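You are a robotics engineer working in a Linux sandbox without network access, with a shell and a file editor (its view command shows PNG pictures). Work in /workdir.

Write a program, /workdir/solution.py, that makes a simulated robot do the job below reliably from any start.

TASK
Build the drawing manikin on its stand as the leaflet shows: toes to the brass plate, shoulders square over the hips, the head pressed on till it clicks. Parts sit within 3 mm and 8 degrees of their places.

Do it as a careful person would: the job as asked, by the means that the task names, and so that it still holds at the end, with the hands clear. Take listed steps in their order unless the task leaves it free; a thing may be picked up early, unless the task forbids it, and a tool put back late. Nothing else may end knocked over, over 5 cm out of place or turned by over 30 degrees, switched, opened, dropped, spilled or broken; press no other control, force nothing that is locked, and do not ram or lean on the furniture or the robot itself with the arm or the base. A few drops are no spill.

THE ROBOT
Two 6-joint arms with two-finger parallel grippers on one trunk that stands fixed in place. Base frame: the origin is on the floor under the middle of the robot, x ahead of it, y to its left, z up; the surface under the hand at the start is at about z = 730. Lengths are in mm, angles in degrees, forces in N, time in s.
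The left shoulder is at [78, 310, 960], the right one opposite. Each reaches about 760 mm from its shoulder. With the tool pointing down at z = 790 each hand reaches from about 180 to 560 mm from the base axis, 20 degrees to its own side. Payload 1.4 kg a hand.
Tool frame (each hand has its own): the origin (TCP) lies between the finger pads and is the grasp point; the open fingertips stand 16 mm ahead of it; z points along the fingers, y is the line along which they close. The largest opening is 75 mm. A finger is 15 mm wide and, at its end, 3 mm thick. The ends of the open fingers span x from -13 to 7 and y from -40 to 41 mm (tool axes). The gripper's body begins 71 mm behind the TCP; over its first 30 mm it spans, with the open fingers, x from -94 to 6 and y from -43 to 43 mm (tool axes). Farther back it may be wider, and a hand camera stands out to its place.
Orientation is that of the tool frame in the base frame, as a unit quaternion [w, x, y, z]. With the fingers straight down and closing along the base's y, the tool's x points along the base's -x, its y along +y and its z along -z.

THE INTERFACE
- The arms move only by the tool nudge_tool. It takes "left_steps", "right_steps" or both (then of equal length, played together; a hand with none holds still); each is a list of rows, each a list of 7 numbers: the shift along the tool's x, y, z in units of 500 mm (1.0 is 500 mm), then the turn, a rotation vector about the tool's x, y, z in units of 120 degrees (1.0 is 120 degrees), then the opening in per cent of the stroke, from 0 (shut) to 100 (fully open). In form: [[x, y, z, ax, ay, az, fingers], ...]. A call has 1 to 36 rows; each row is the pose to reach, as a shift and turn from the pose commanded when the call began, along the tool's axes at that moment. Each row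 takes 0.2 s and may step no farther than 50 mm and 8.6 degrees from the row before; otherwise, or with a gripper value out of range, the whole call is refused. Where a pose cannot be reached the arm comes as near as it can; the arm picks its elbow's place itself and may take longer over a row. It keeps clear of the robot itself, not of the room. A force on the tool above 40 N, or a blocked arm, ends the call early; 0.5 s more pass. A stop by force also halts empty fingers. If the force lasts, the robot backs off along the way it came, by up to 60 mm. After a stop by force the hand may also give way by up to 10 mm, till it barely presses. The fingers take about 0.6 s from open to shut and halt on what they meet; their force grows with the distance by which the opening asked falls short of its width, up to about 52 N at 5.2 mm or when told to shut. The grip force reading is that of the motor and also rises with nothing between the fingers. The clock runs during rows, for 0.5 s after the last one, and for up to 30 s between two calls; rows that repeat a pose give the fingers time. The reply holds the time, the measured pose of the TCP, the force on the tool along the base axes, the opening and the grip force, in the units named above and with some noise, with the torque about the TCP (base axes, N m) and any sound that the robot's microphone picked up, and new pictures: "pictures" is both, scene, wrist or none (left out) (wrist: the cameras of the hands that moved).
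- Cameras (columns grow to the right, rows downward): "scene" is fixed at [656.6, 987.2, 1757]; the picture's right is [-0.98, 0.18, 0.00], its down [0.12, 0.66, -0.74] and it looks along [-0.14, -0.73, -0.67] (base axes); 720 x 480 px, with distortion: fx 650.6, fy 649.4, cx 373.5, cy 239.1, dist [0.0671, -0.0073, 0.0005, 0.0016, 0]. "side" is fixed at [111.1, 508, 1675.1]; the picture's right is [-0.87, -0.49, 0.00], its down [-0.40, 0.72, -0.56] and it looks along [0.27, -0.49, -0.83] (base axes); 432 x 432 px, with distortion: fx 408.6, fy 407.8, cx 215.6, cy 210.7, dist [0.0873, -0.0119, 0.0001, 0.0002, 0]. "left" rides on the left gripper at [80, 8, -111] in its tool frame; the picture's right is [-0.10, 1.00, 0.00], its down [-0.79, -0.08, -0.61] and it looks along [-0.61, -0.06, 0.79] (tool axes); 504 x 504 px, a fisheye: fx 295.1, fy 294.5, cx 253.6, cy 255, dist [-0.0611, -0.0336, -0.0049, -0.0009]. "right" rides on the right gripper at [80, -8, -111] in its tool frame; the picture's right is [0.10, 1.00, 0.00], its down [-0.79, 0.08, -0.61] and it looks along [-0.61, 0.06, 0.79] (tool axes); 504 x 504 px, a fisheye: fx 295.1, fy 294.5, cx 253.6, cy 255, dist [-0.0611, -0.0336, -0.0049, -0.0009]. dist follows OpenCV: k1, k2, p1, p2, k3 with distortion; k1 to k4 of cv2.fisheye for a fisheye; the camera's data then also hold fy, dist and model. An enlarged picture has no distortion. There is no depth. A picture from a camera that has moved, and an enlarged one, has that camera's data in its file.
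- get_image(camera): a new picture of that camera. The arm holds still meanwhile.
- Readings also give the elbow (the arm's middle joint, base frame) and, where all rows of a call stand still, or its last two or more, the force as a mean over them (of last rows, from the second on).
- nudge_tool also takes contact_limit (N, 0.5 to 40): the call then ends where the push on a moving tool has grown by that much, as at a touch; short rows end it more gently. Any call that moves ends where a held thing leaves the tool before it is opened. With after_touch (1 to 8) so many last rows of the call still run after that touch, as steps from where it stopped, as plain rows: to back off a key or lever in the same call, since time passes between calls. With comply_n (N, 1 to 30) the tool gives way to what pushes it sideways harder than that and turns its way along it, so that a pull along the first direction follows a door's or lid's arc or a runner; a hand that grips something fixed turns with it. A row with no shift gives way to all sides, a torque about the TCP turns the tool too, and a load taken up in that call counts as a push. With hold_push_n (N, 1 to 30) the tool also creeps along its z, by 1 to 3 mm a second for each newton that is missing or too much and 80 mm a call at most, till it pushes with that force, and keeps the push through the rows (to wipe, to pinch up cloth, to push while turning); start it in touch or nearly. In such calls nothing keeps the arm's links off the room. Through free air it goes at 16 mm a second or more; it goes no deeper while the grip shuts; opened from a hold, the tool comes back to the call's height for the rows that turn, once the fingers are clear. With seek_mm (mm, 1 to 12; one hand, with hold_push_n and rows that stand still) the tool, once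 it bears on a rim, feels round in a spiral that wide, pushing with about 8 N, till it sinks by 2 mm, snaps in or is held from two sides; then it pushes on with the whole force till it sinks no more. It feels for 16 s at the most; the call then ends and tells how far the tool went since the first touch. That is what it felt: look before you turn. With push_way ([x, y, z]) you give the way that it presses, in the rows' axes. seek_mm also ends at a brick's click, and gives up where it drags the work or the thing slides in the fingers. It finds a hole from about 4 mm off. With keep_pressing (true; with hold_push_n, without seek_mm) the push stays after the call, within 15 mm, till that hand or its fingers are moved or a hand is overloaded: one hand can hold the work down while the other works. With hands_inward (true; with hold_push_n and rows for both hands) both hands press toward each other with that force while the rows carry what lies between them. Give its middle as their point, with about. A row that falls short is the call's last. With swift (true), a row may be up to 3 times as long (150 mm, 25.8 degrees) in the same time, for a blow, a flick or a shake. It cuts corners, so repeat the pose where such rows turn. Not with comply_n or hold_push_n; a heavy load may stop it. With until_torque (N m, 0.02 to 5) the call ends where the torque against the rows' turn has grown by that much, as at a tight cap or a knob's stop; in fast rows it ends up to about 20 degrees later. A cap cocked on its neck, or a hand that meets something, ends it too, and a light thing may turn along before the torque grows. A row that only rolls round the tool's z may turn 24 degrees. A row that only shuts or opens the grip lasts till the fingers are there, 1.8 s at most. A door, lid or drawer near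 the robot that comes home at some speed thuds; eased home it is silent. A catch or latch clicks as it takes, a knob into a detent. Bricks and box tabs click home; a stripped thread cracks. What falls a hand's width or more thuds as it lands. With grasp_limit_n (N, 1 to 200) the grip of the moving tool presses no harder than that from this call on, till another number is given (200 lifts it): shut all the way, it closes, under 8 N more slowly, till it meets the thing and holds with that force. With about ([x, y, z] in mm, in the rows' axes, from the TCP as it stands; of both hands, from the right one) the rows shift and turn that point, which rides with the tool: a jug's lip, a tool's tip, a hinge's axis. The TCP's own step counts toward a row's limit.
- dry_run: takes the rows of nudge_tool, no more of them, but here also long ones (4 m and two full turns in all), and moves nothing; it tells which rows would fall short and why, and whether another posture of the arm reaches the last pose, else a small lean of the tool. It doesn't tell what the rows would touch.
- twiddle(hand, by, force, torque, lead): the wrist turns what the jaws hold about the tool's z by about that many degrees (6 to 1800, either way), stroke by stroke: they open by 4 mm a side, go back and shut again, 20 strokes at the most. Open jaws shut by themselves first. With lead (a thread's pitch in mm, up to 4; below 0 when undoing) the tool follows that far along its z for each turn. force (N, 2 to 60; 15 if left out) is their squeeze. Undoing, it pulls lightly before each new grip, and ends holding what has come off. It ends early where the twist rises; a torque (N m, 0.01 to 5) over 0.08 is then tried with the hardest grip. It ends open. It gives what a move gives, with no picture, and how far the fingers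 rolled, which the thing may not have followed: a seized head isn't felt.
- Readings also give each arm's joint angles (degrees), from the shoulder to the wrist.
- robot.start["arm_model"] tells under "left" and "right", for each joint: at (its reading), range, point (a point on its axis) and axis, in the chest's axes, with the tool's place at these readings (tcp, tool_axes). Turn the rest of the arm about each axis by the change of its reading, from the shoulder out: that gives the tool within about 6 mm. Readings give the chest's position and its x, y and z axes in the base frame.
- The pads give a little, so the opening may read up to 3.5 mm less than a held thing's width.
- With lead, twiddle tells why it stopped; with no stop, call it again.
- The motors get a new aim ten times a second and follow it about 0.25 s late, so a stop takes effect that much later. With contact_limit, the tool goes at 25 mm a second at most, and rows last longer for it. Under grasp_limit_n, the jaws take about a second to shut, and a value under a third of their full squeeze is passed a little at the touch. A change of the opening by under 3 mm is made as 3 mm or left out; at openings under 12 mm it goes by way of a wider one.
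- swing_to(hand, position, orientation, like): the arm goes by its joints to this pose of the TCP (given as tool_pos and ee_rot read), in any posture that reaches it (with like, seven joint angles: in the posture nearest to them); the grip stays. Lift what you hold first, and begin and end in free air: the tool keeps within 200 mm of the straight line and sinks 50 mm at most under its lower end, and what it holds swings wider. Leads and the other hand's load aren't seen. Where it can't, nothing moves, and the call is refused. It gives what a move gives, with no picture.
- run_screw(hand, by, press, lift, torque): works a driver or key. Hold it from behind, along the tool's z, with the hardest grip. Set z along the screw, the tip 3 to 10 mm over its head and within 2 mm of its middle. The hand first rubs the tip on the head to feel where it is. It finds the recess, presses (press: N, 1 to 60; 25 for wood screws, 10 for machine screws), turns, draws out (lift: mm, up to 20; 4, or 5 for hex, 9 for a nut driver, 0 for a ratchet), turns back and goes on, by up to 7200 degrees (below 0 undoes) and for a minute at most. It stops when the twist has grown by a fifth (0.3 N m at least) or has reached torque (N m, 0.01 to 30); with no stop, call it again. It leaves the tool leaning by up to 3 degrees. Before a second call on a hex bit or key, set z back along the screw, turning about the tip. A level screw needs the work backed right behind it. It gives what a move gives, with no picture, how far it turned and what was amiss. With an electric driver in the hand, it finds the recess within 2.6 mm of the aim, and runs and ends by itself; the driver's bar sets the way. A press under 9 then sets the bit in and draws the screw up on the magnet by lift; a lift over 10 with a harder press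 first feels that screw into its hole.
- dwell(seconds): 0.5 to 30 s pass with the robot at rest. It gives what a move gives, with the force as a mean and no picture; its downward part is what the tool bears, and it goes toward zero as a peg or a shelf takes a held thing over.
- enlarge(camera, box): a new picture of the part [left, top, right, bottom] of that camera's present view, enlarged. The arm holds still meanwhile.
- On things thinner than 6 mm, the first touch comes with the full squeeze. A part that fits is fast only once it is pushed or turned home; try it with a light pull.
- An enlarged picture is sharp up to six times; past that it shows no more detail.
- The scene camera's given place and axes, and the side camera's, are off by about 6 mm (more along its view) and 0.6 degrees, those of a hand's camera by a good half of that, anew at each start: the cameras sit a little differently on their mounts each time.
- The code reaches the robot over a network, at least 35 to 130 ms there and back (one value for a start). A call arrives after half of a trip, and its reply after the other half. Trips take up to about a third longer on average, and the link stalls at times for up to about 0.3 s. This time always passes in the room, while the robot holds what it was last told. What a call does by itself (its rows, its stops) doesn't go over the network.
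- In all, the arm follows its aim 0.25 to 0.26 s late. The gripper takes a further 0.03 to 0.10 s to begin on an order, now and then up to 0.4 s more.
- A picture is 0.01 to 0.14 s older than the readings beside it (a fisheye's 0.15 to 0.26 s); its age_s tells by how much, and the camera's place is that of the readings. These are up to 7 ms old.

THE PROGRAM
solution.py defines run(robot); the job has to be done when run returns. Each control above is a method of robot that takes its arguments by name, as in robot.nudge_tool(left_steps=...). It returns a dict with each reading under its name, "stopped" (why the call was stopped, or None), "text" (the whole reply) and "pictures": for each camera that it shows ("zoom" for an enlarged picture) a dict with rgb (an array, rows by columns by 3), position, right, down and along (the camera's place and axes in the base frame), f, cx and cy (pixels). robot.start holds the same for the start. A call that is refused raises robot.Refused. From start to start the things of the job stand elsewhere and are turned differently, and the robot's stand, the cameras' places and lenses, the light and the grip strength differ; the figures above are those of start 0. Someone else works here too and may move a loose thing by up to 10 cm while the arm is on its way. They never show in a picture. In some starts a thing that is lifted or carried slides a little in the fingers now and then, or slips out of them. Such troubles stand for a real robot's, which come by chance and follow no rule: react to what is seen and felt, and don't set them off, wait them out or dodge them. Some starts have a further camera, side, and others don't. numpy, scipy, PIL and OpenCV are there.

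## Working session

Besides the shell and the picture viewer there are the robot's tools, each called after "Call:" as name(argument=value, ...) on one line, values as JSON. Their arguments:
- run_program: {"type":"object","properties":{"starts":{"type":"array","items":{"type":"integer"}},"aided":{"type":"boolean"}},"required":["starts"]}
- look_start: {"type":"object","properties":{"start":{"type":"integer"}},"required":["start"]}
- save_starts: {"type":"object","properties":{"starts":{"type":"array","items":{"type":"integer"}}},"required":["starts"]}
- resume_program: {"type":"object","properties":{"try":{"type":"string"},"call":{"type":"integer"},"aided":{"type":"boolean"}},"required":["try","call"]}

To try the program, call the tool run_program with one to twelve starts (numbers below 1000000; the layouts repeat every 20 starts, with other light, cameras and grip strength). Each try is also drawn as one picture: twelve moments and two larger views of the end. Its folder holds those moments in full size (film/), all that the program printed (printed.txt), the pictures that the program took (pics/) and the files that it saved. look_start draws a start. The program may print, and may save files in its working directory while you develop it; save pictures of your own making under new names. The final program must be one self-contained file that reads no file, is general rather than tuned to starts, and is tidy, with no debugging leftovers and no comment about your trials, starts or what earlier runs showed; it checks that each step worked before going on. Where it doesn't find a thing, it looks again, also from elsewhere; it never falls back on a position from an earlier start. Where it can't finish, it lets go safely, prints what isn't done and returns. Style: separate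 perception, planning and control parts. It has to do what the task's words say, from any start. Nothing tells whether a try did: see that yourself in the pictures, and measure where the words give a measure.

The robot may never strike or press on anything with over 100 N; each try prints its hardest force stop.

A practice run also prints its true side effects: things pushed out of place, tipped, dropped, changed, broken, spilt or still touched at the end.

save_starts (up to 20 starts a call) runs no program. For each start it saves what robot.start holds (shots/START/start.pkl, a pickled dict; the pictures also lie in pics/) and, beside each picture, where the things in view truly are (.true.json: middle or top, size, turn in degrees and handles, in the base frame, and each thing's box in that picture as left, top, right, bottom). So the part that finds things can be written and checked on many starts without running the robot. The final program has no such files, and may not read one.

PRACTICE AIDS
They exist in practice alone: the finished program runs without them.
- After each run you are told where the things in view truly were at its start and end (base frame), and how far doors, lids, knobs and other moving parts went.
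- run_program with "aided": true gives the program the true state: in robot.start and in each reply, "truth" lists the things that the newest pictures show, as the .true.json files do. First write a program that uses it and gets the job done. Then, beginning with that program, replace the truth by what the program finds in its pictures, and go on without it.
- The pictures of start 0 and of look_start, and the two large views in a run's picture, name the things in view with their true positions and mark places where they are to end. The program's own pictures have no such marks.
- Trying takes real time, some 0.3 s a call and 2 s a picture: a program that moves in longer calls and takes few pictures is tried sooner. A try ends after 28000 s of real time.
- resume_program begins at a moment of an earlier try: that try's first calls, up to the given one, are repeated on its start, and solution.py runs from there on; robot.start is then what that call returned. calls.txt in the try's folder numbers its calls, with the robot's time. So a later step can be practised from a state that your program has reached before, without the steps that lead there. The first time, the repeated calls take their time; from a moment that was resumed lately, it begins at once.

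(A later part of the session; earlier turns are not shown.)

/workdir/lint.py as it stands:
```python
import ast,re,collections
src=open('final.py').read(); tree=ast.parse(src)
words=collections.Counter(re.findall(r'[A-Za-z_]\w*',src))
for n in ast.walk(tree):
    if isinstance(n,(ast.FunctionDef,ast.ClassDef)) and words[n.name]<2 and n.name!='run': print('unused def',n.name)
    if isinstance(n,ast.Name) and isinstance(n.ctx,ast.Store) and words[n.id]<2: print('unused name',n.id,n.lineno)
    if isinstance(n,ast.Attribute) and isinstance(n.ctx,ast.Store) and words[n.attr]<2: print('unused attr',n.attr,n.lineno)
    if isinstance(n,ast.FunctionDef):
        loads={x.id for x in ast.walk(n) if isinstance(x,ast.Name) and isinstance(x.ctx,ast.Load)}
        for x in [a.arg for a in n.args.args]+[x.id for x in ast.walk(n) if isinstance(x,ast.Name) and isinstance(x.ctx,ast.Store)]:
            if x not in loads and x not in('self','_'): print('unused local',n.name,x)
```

```bash
cd /workdir && cat src/*.py > final.py && wc -l final.py && awk 'length>120' final.py | head && python -m py_compile final.py && python lint.py; cat build.sh; ls
```

```text
1921 final.py
#!/bin/bash
# usage: build.sh experiment.py
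cd /workdir; cat src/*.py devlib.py devrun.py "$@" > solution.py; python3 -m py_compile solution.py
P1.json
__pycache__
ba.py
build.sh
campo.pkl
creepdata.pkl
dev.py
devlib.py
devrun.py
final.py
fing.py
fr.py
kfit.py
kin0.py
land.pkl
lib0.py
lib1.py
lint.py
mont.py
o1.txt
o2.txt
old
pics
plot.py
runs
s1.txt
s2.txt
sba.json
sba.py
shapes_fit.py
shots
solution.py
src
src_v1
src_v2
src_v3
src_v4
src_v5
start0
t1.py
t10.py
t11.py
t12.py
t13.py
t14.py
t15.py
t16.py
t17.py
t18.py
t19.py
t2.py
t20.py
t21.py
t22.py
t23.py
t24.py
t25.py
t26.py
t27.py
t28.py
t29.py
t2_after.txt
t2_before.txt
t2_new.txt
t2_new2.txt
t3.py
t30.py
t31.py
t32.py
t33.py
t34.py
t35.py
t36.py
t4.py
t5.py
t6.py
t7.py
t8.py
t9.py
v
v.png
x1.py
x10.py
x11.py
x12.py
x13.py
x2.py
x3.py
x4.py
x5.py
x6.py
x7.py
x8.py
x9.py
```

```bash
cd /workdir && cat src/h_job.py
```

```text
# ======================================================================================
# Control 2: looking, and the job step by step.
# ======================================================================================


def outline(part):
    return apply(part.pose, part.shape.points)


class Eyes:
    """Takes pictures with the hands' cameras and brings the world up to date with them."""

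    def __init__(self, world, arms, slots):
        self.world, self.belief, self.arms, self.slots = world, world.belief, arms, slots

    def missing(self):
        """The kinds of which the leaflet needs more than have been found."""
        known = [part.kind for part in self.world.parts]
        needed = [slot.kind for slot in self.slots]
        return {kind for kind in needed if known.count(kind) < needed.count(kind)}

    def glance(self, hand):
        """A whole picture from one hand, which tells where that hand truly is."""
        view = self.arms[hand].picture()
        held = [each.held for each in self.world.hands]
        for stand in self.world.loose(STAND):
            if self.belief.doubt(stand, hand.camera)[:3].max() > 6:
                self.belief.fit([view], [stand])
        self.belief.fit([view], [part for part in self.world.parts if part not in held] + hand.fingers)
        return view

    def discover(self, hand, fallen):
        """Looks for the missing things from where the hand is, also for fallen ones if so told."""
        view = self.glance(hand)
        for material, kinds in ((WALNUT, [STAND]), (WOOD, PARTS)):
            if not self.missing() & set(kinds):
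                continue
            search = Search(self.world, view, fallen)
            tried = []
            for guesses in sorted((search.guesses(kinds, pixel) for pixel in search.seeds(material)),
                                  key=lambda guesses: -guesses[0][0]):
                best, kind, rest = guesses[0]
                points = apply(self.world.board.pose @ rest, kind.shape.points)
                if (any(score > max(best - 0.2, 0.33) and each in self.missing() for score, each, _ in guesses)
                        and all(norm(points.mean(0) - place) > 22 for place in tried)):
                    tried.append(points.mean(0))
                    self.identify(hand, kinds, points, fallen)

    def identify(self, hand, kinds, points, fallen):
        """Tells from an enlarged picture what is about these points, and takes it in if it is missing.

        What turns out to lie at the picture's edge is looked at once more.
        """
        for _ in range(2):
            view = self.arms[hand].picture(points, margin=22)
            pixel = view.lens.project(apply(inv(hand.camera.pose), (points.min(0) + points.max(0)) / 2))
            kind, rest = recognise(self.world, view, Search(self.world, view, fallen).guesses(kinds, pixel))
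            if kind not in self.missing():
                return
            points = apply(self.world.board.pose @ rest, kind.shape.points)
            if view.lens.sees(view.lens.project(apply(inv(hand.camera.pose), points)), 45).all():
                break
        part = self.world.add(kind, rest, FOUND)
        self.belief.fit([view], [part])
        self.world.displace(part)

    def survey(self, least=0, fallen=False):
        """Goes from lookout to lookout, to so many at least, until nothing is missing."""
        for count, (place, yaw, pitch) in enumerate(LOOKOUTS):
            for hand, arm in self.arms.items():
                if count < least or self.missing():
                    lookout = frame(np.multiply(place, (1, hand.outward, 1))) @ attitude(yaw * hand.outward, pitch)
                    with contextlib.suppress(Trouble):
                        arm.travel(hand.solve(lookout, hand.home)[0])
                        self.discover(hand, fallen)
        for hand, arm in self.arms.items():
            arm.travel(hand.home)

    def refit(self, part, views, doubt):
        """Fits a part anew, allowing for that much of an unseen motion, or else for more; tells how well it matches."""
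        saved = found = self.belief.save()
        best = 0.0
        for scale in (1, 3, 8):
            self.belief.blur(part, part.unsure(doubt * scale))
            score = self.belief.fit(views, self.world.parts)[part]
            if score > max(best, 0.4) + 0.08:
                best, found = score, self.belief.save()
            self.belief.restore(saved)
            if best > 0.82:
                break
        self.belief.restore(found)
        return best

    def measure(self, part, hands, doubt, around=np.zeros((0, 3))):
        """Finds a part anew in enlarged pictures; one that seems to have slid in the fingers, in whole ones first."""
        def closely():
            for hand in hands:
                self.belief.blur(hand.tool, TOOL_PLAY * 0.4)
            return self.refit(part, [self.arms[hand].picture(np.r_[outline(part), around]) for hand in hands], doubt)

        score = closely()
        if score < 0.7 and any(hand.held is part for hand in hands):
            saved = self.belief.save()
            self.refit(part, [self.arms[hand].picture() for hand in hands], IN_HAND * 2)
            if closely() > score:
                return
            self.belief.restore(saved)
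        if not score:
            raise Trouble(f"the {part.kind.name} is not where it was")

    def examine(self, hand, part):
        """Finds a loose part from close by, and makes sure of its turn about its axis if it stands upright."""
        self.glance(hand)
        self.measure(part, [hand], ON_BOARD * 2)
        if part.kind.period and tilt(part.pose) < FALLEN:
            poses, board = part.pose @ turned(Z, np.arange(0, part.kind.period, 10)), self.world.board
            view = self.arms[hand].picture(np.concatenate([apply(pose, part.shape.points) for pose in poses]))
            if index := best_pose(self.world, view, part, poses):
                self.belief.hang(part, board, inv(board.pose) @ poses[index], part.unsure(ON_BOARD * 3))
                self.measure(part, [hand], ON_BOARD)

    def measure_at(self, slot, part, doubt):
        """Finds a part together with the top of what it is to rest on; tells its shift and turn from its place."""
        for other in self.slots[1:]:
            if other.part and other.part is not part:
                self.belief.blur(other.part, other.part.unsure(JOSTLED))
        below = apply(slot.target(), [(x, y, -45) for x in (-25, 25) for y in (-25, 25)])
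        self.measure(part, self.world.hands, doubt, below)
        return slot.error(part)

    def inspect(self, slots):
        """Looks at some filled slots from two sides; tells those whose parts are not seen to sit."""
        spot, sight = np.mean([outline(slot.part).mean(0) for slot in slots], 0), None
        for hand, arm in self.arms.items():
            arm.travel(plan_watch(self.world, hand, spot, sight, ignore=self.world.parts))
            self.glance(hand)
            sight = spot - origin(hand.camera.pose)
        faulty = list(slots)
        for slot in slots:
            with contextlib.suppress(Trouble):
                if sits(self.measure_at(slot, slot.part, JOSTLED)):
                    faulty.remove(slot)
        return faulty


class Builder:
    def __init__(self, robot):
        self.world = World(robot.start)
        self.belief = self.world.belief
        self.arms = {hand: Arm(robot, self.world, hand) for hand in self.world.hands}
        self.stand, self.slots = leaflet()
        self.eyes = Eyes(self.world, self.arms, [self.stand] + self.slots)
        self.ways_out = {}  # for a hand that is at work, the straight move that frees it
        self.part = None  # the part that is on its way
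        for hand in self.world.hands:
            self.belief.fit([hand.view(robot.start["pictures"][hand.side])], hand.fingers)

    def holder(self):
        return next((hand for hand in self.world.hands if hand.held), None)

    # ---- Taking a part ----

    def fetch(self, slot):
        """Picks up a part for the slot, if need be by way of a handier pose; tells which hand holds it."""
        if not self.world.loose(slot.kind):
            self.eyes.survey(fallen=True)
        if not self.world.loose(slot.kind):
            raise Trouble(f"no {slot.kind.name} is to be seen")
        place = origin(slot.ideal())
        part = self.part = min(self.world.loose(slot.kind), key=lambda each: norm(origin(each.pose) - place))
        hand, stance, halfway = plan_fetching(self.world, part, slot)
        if halfway is not None:
            self.pick(hand, part, stance)
            self.set_down(hand, halfway)
            hand, stance = plan_mounting(self.world, part, part.pose, slot)
        self.pick(hand, part, stance)
        return hand

    def pick(self, hand, part, stance):
        arm = self.arms[hand]
        leeway = [3, 2, 1.2] if tilt(part.pose) > FALLEN else [2, 1.3, 2.5]

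        def grasp(share=0.0):
            return part.pose @ frame(stance.way * share) @ stance.grasp

        def excess():
            return norm(origin(inv(grasp()) @ hand.tool.pose) / leeway)

        planned = part.pose
        self.world.tried.append(grasp())
        arm.grip(stance.opening)
        arm.travel(hand.solve(grasp(1), stance.joints)[0])
        self.eyes.examine(hand, part)
        if norm(difference(planned, part.pose)) > 18:
            self.part = None
            raise Trouble(f"the {part.kind.name} has to be taken otherwise than planned")
        self.ways_out[hand], place = part.pose[:3, :3] @ stance.way, origin(part.pose)
        arm.slide(grasp(0.25))
        arm.slide(grasp(0.04), 6)
        for enough in np.linspace(1, 1.6, 8):
            arm.steady()
            self.eyes.measure(part, [hand], ON_BOARD * 0.5)
            if excess() <= enough:
                break
            if norm(origin(part.pose) - place) > 10:
                raise Trouble(f"the {part.kind.name} is pushed aside")
            if excess() > 3.5:
                arm.slide(grasp(), 6)
            else:
                arm.creep(np.zeros(3), origin(between(grasp(), hand.tool.pose, 0.5 / excess())), across=0.4)
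        else:
            raise Trouble(f"the fingers do not come to stand around the {part.kind.name}")
        self.take_hold(hand, part, stance.width)
        self.ways_out[hand] = LIFT * Z
        self.back_out(hand)
        self.eyes.measure(part, [hand], IN_HAND)

    def take_hold(self, hand, part, width):
        arm = self.arms[hand]
        arm.grip(0, grasp_limit_n=min(part.kind.squeeze, 20))
        if hand.width < EMPTY or abs(hand.width + 1 - width) > 5:
            raise Trouble(f"the fingers did not close on the {part.kind.name} as they should")
        arm.grip(0, grasp_limit_n=part.kind.squeeze)
        rest = inv(hand.tool.pose) @ part.pose
        rest = moved(Y, -apply(rest, origin(inv(rest)) * Z)[1]) @ rest
        self.belief.hang(part, hand.tool, rest, part.unsure(IN_HAND))
        hand.held = part

    # ---- Leaving it on the board ----

    def settle_on(self, hand, goal, lift):
        """Chooses how the held part is to be turned about its axis at the goal; tells the hand's stance there."""
        part = hand.held
        spin, stance = plan_placing(self.world, hand, goal, lift)
        self.belief.hang(part, hand.tool, inv(hand.tool.pose) @ part.pose @ turned(Z, -spin), part.unsure(IN_HAND))
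        return stance

    def set_down(self, hand, pose):
        arm, part, board = self.arms[hand], hand.held, self.world.board
        stance = self.settle_on(hand, pose, LIFT * Z)
        rest = inv(board.pose) @ pose
        arm.travel(hand.solve(hand.tool_for(moved(Z, LIFT) @ pose), stance.joints)[0])
        self.eyes.glance(hand)
        self.ways_out[hand] = LIFT * Z
        for height in (8, 2, -2):
            arm.slide(hand.tool_for(board.pose @ moved(Z, height) @ rest), 6)
        arm.grip(stance.opening)
        hand.held = None
        self.ways_out[hand] = pose[:3, :3] @ stance.way
        aside = difference(rest, inv(board.pose) @ part.pose)[:2]
        part.parent, part.rest = board, frame((*aside, 0)) @ rest
        self.belief.fade(part, part.unsure(ON_BOARD))
        self.eyes.measure(part, [hand], ON_BOARD)
        self.withdraw()

    def put_away(self):
        """Leaves what a hand still holds on a free place of the board."""
        hand = self.holder()
        for pose in free_poses(self.world, hand.held) if hand else ():
            with contextlib.suppress(Trouble):
                self.set_down(hand, pose)
            if hand.held is None:
                break

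    # ---- Putting it on ----

    def bring(self, hand, slot):
        """Carries the held part to over its pin, where the other hand watches it from the side."""
        part, other, goal = hand.held, self.world.other(hand), slot.ideal()
        try:
            stance = self.settle_on(hand, goal, slot.approach())
        except Trouble:
            self.put_away()
            raise
        hover = plan_hover(hand, hand.tool_for(goal, slot.pin + HOVER), stance.joints)
        spot = origin(goal @ moved(Z, slot.pin))
        sight = spot - origin(hand.tool_for(goal, slot.pin) @ hand.camera.rest)
        self.arms[other].travel(plan_watch(self.world, other, spot, sight, (hover, hand.width, hand.carried()),
                                           [part] + [below.part for below, _ in slot.seats]))
        self.world.tried.append(other.tool.pose)
        self.eyes.glance(other)
        self.arms[hand].travel(hover)
        return stance

    def engage(self, hand, slot):
        """Lines the socket up with the pin and lowers it until the pin is in."""
        arm, part = self.arms[hand], hand.held
        doubt, most_turn = IN_HAND, 2 if len(slot.seats) > 1 else 5
        for _ in range(30):
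            arm.steady()
            error = self.eyes.measure_at(slot, part, doubt)
            doubt = IN_HAND * 0.4
            target = slot.target()
            gap, aside, axis = error[2] - slot.pin, norm(error[:2]), target[:3, 2]
            self.ways_out[hand] = axis * (HOVER - gap)
            if gap < -1.2 and aside < 1.6:
                return
            if gap < 0.8 and aside > 1.1:
                arm.slide(moved(axis, 6 - gap) @ hand.tool.pose, 6)
            elif norm(origin(target) - origin(slot.ideal())) > 14:
                raise Trouble("the manikin is pushed aside")
            elif gap > 10 or aside > 4 or (gap > 0.8 and (norm(error[3:5]) > 2.5 or abs(error[5]) > most_turn)):
                arm.slide(hand.tool_for(target, slot.pin + 6), 6)
            else:
                goal = origin(target @ moved(Z, slot.pin + (1.8 if aside > 0.55 and gap > 0 else -3)))
                arm.creep(origin(inv(hand.tool.pose) @ part.pose), goal, axis)
        raise Trouble(f"the {slot.name} does not go onto its pin")

    def lower(self, hand, slot):
        """Slides the held part down its pin."""
        for height in (0.5, -1.5, -3.5):
            self.arms[hand].slide(hand.tool_for(slot.ideal(), height), 4)
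            error = self.eyes.measure_at(slot, hand.held, IN_HAND * 0.5)
            if error[2] < 1.5 and abs(error[5]) < 3:
                return

    def press_home(self, hand, slot):
        """Presses the held part down, harder and harder, until it clicks or the arm can do no more."""
        arm, part = self.arms[hand], hand.held
        place = slot.ideal()
        with contextlib.suppress(Trouble):
            for force in (4, 8, 11, 13, 15, 16):
                tool = hand.tool_for(place, origin(inv(place) @ part.pose)[2])
                text = arm.press(tool, origin(inv(hand.tool.pose) @ part.pose), -force * place[:3, 2])["text"]
                if "snap" in text or "click" in text:
                    break
            arm.press(hand.tool.pose, np.zeros(3), np.zeros(3))
        arm.steady()
        self.eyes.measure_at(slot, part, IN_HAND)

    def let_go(self, hand, slot, stance):
        """Opens the fingers, and tells how far the part then is from its place."""
        part, carrier = self.part, slot.carrier()
        height = max(slot.error(part)[2], 0)
        self.arms[hand].grip(stance.opening)
        hand.held = None
        self.ways_out[hand] = slot.ideal()[:3, :3] @ stance.way
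        rest = inv(carrier.pose) @ slot.target() @ moved(Z, min(height, 14) / 2)
        self.belief.hang(part, carrier, rest, part.unsure(LET_GO))
        return self.eyes.measure_at(slot, part, LET_GO * 0.5)

    def mount(self, hand, slot):
        """Puts the held part on, and takes it again while it does not sit well."""
        part = hand.held
        stance = self.bring(hand, slot)
        self.engage(hand, slot)
        for again in range(4):
            with contextlib.suppress(Trouble):
                if again:
                    self.take_hold(hand, part, stance.width)
                    self.eyes.measure_at(slot, part, IN_HAND)
                (self.press_home if slot.kind is HEAD else self.lower)(hand, slot)
            if hand.held and slot.error(part)[2] > slot.pin - 1.5:
                raise Trouble(f"the {slot.name} has missed its pin")
            if sits(self.let_go(hand, slot, stance), 0.55):
                break
        slot.part, self.part = part, None

    # ---- The job ----

    def back_out(self, hand):
        self.arms[hand].slide(frame(self.ways_out[hand]) @ hand.tool.pose)
        del self.ways_out[hand]

    def withdraw(self):
        """Frees the hands and brings them back to their resting places, an empty one first."""
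        for hand in list(self.ways_out):
            self.back_out(hand)
        for hand in sorted(self.world.hands, key=lambda each: (each.held is not None, -origin(each.tool.pose)[0])):
            self.arms[hand].travel(hand.home)

    def recover(self):
        """Keeps a part that is still in the fingers; one that is not will have to be found again."""
        for hand, arm in self.arms.items():
            if hand.held:
                arm.grip(0)
                if hand.width < EMPTY:
                    hand.held = None
            if hand.held is None and arm.fingers == 0:
                arm.grip(min(hand.width + 22, STROKE))
        if self.part and not self.holder():
            self.world.forget(self.part)
            self.part = None
        self.withdraw()
        if self.holder():
            self.eyes.measure(self.part, [self.holder()], IN_HAND * 2)

    def fill(self, slot):
        """Gets a part into the slot. Where that fails time and again, it begins afresh with empty hands."""
        for attempt in range(8):
            try:
                if attempt in (3, 6):
                    self.clear_hands()
                if attempt:
                    self.recover()
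                if slot.part is None:
                    self.mount(self.holder() or self.fetch(slot), slot)
                self.withdraw()
                self.world.tried.clear()
                return
            except Trouble as trouble:
                print(f"{slot.name}: {trouble}")
        raise Trouble(f"the {slot.name} could not be put on")

    def build(self):
        """Builds the manikin; tells the slots whose parts do not sit in the end."""
        self.eyes.survey(least=4)
        if self.eyes.missing():
            self.eyes.survey(fallen=True)
        if STAND in self.eyes.missing():
            raise Trouble("the stand is not to be seen")
        self.stand.part = self.world.loose(STAND)[0]
        self.world.fence()
        for slot in self.slots:
            self.fill(slot)
        legs, trunk, arms = self.slots[:4], self.slots[4:8], self.slots[8:]
        return self.eyes.inspect(legs) + self.eyes.inspect(trunk) + self.eyes.inspect(arms)

    def clear_hands(self):
        """Leaves nothing in the fingers, and the hands clear."""
        for step in (self.recover, self.put_away, self.withdraw):
            try:
                step()
            except Trouble as trouble:
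                print(f"Clearing the hands: {trouble}")


def run(robot):
    builder = Builder(robot)
    try:
        undone = builder.build()
    except Trouble as trouble:
        print(f"Stopped: {trouble}.")
        undone = [slot for slot in builder.slots if slot.part is None]
    builder.clear_hands()
    print("Not done: " + ", ".join(slot.name for slot in undone) if undone else "The manikin is built.")
```

```bash
cd /workdir && cat src/*.py > solution.py && python -m py_compile solution.py && grep -nE "open\(|pickle|truth|imwrite|start [0-9]" solution.py; sed -n 1,40p solution.py
```

```text
"""Builds the drawing manikin on its stand.

The hands' cameras lay the outlines of known shapes on their pictures, and one filter keeps the poses of the parts
and the errors of arms and cameras. For each place in the manikin one hand fetches the part and sets it on its pin,
while the other watches from the side. Every step is checked, and tried again if it has not worked.
"""

import contextlib
import itertools
from types import SimpleNamespace

import cv2
import numpy as np
from scipy.ndimage import minimum_filter
from scipy.spatial import cKDTree
from scipy.spatial.transform import Rotation

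# ======================================================================================
# Geometry. Frames are 4x4 matrices, or stacks of them; lengths in mm, angles in degrees.
# ======================================================================================

RAD = np.pi / 180
X, Y, Z = np.eye(3)
inv = np.linalg.inv


def frame(at=(0, 0, 0), turn=(0, 0, 0)):
    """The frame with this origin and rotation vector."""
    at, turn = np.broadcast_arrays(np.asarray(at, float), np.asarray(turn, float))
    T = np.zeros(at.shape[:-1] + (4, 4))
    T[..., :3, :3] = Rotation.from_rotvec(turn.reshape(-1, 3) * RAD).as_matrix().reshape(at.shape + (3,))
    T[..., :3, 3] = at
    T[..., 3, 3] = 1
    return T


def turned(axis, angle):
    return frame(turn=np.multiply.outer(angle, axis))
```

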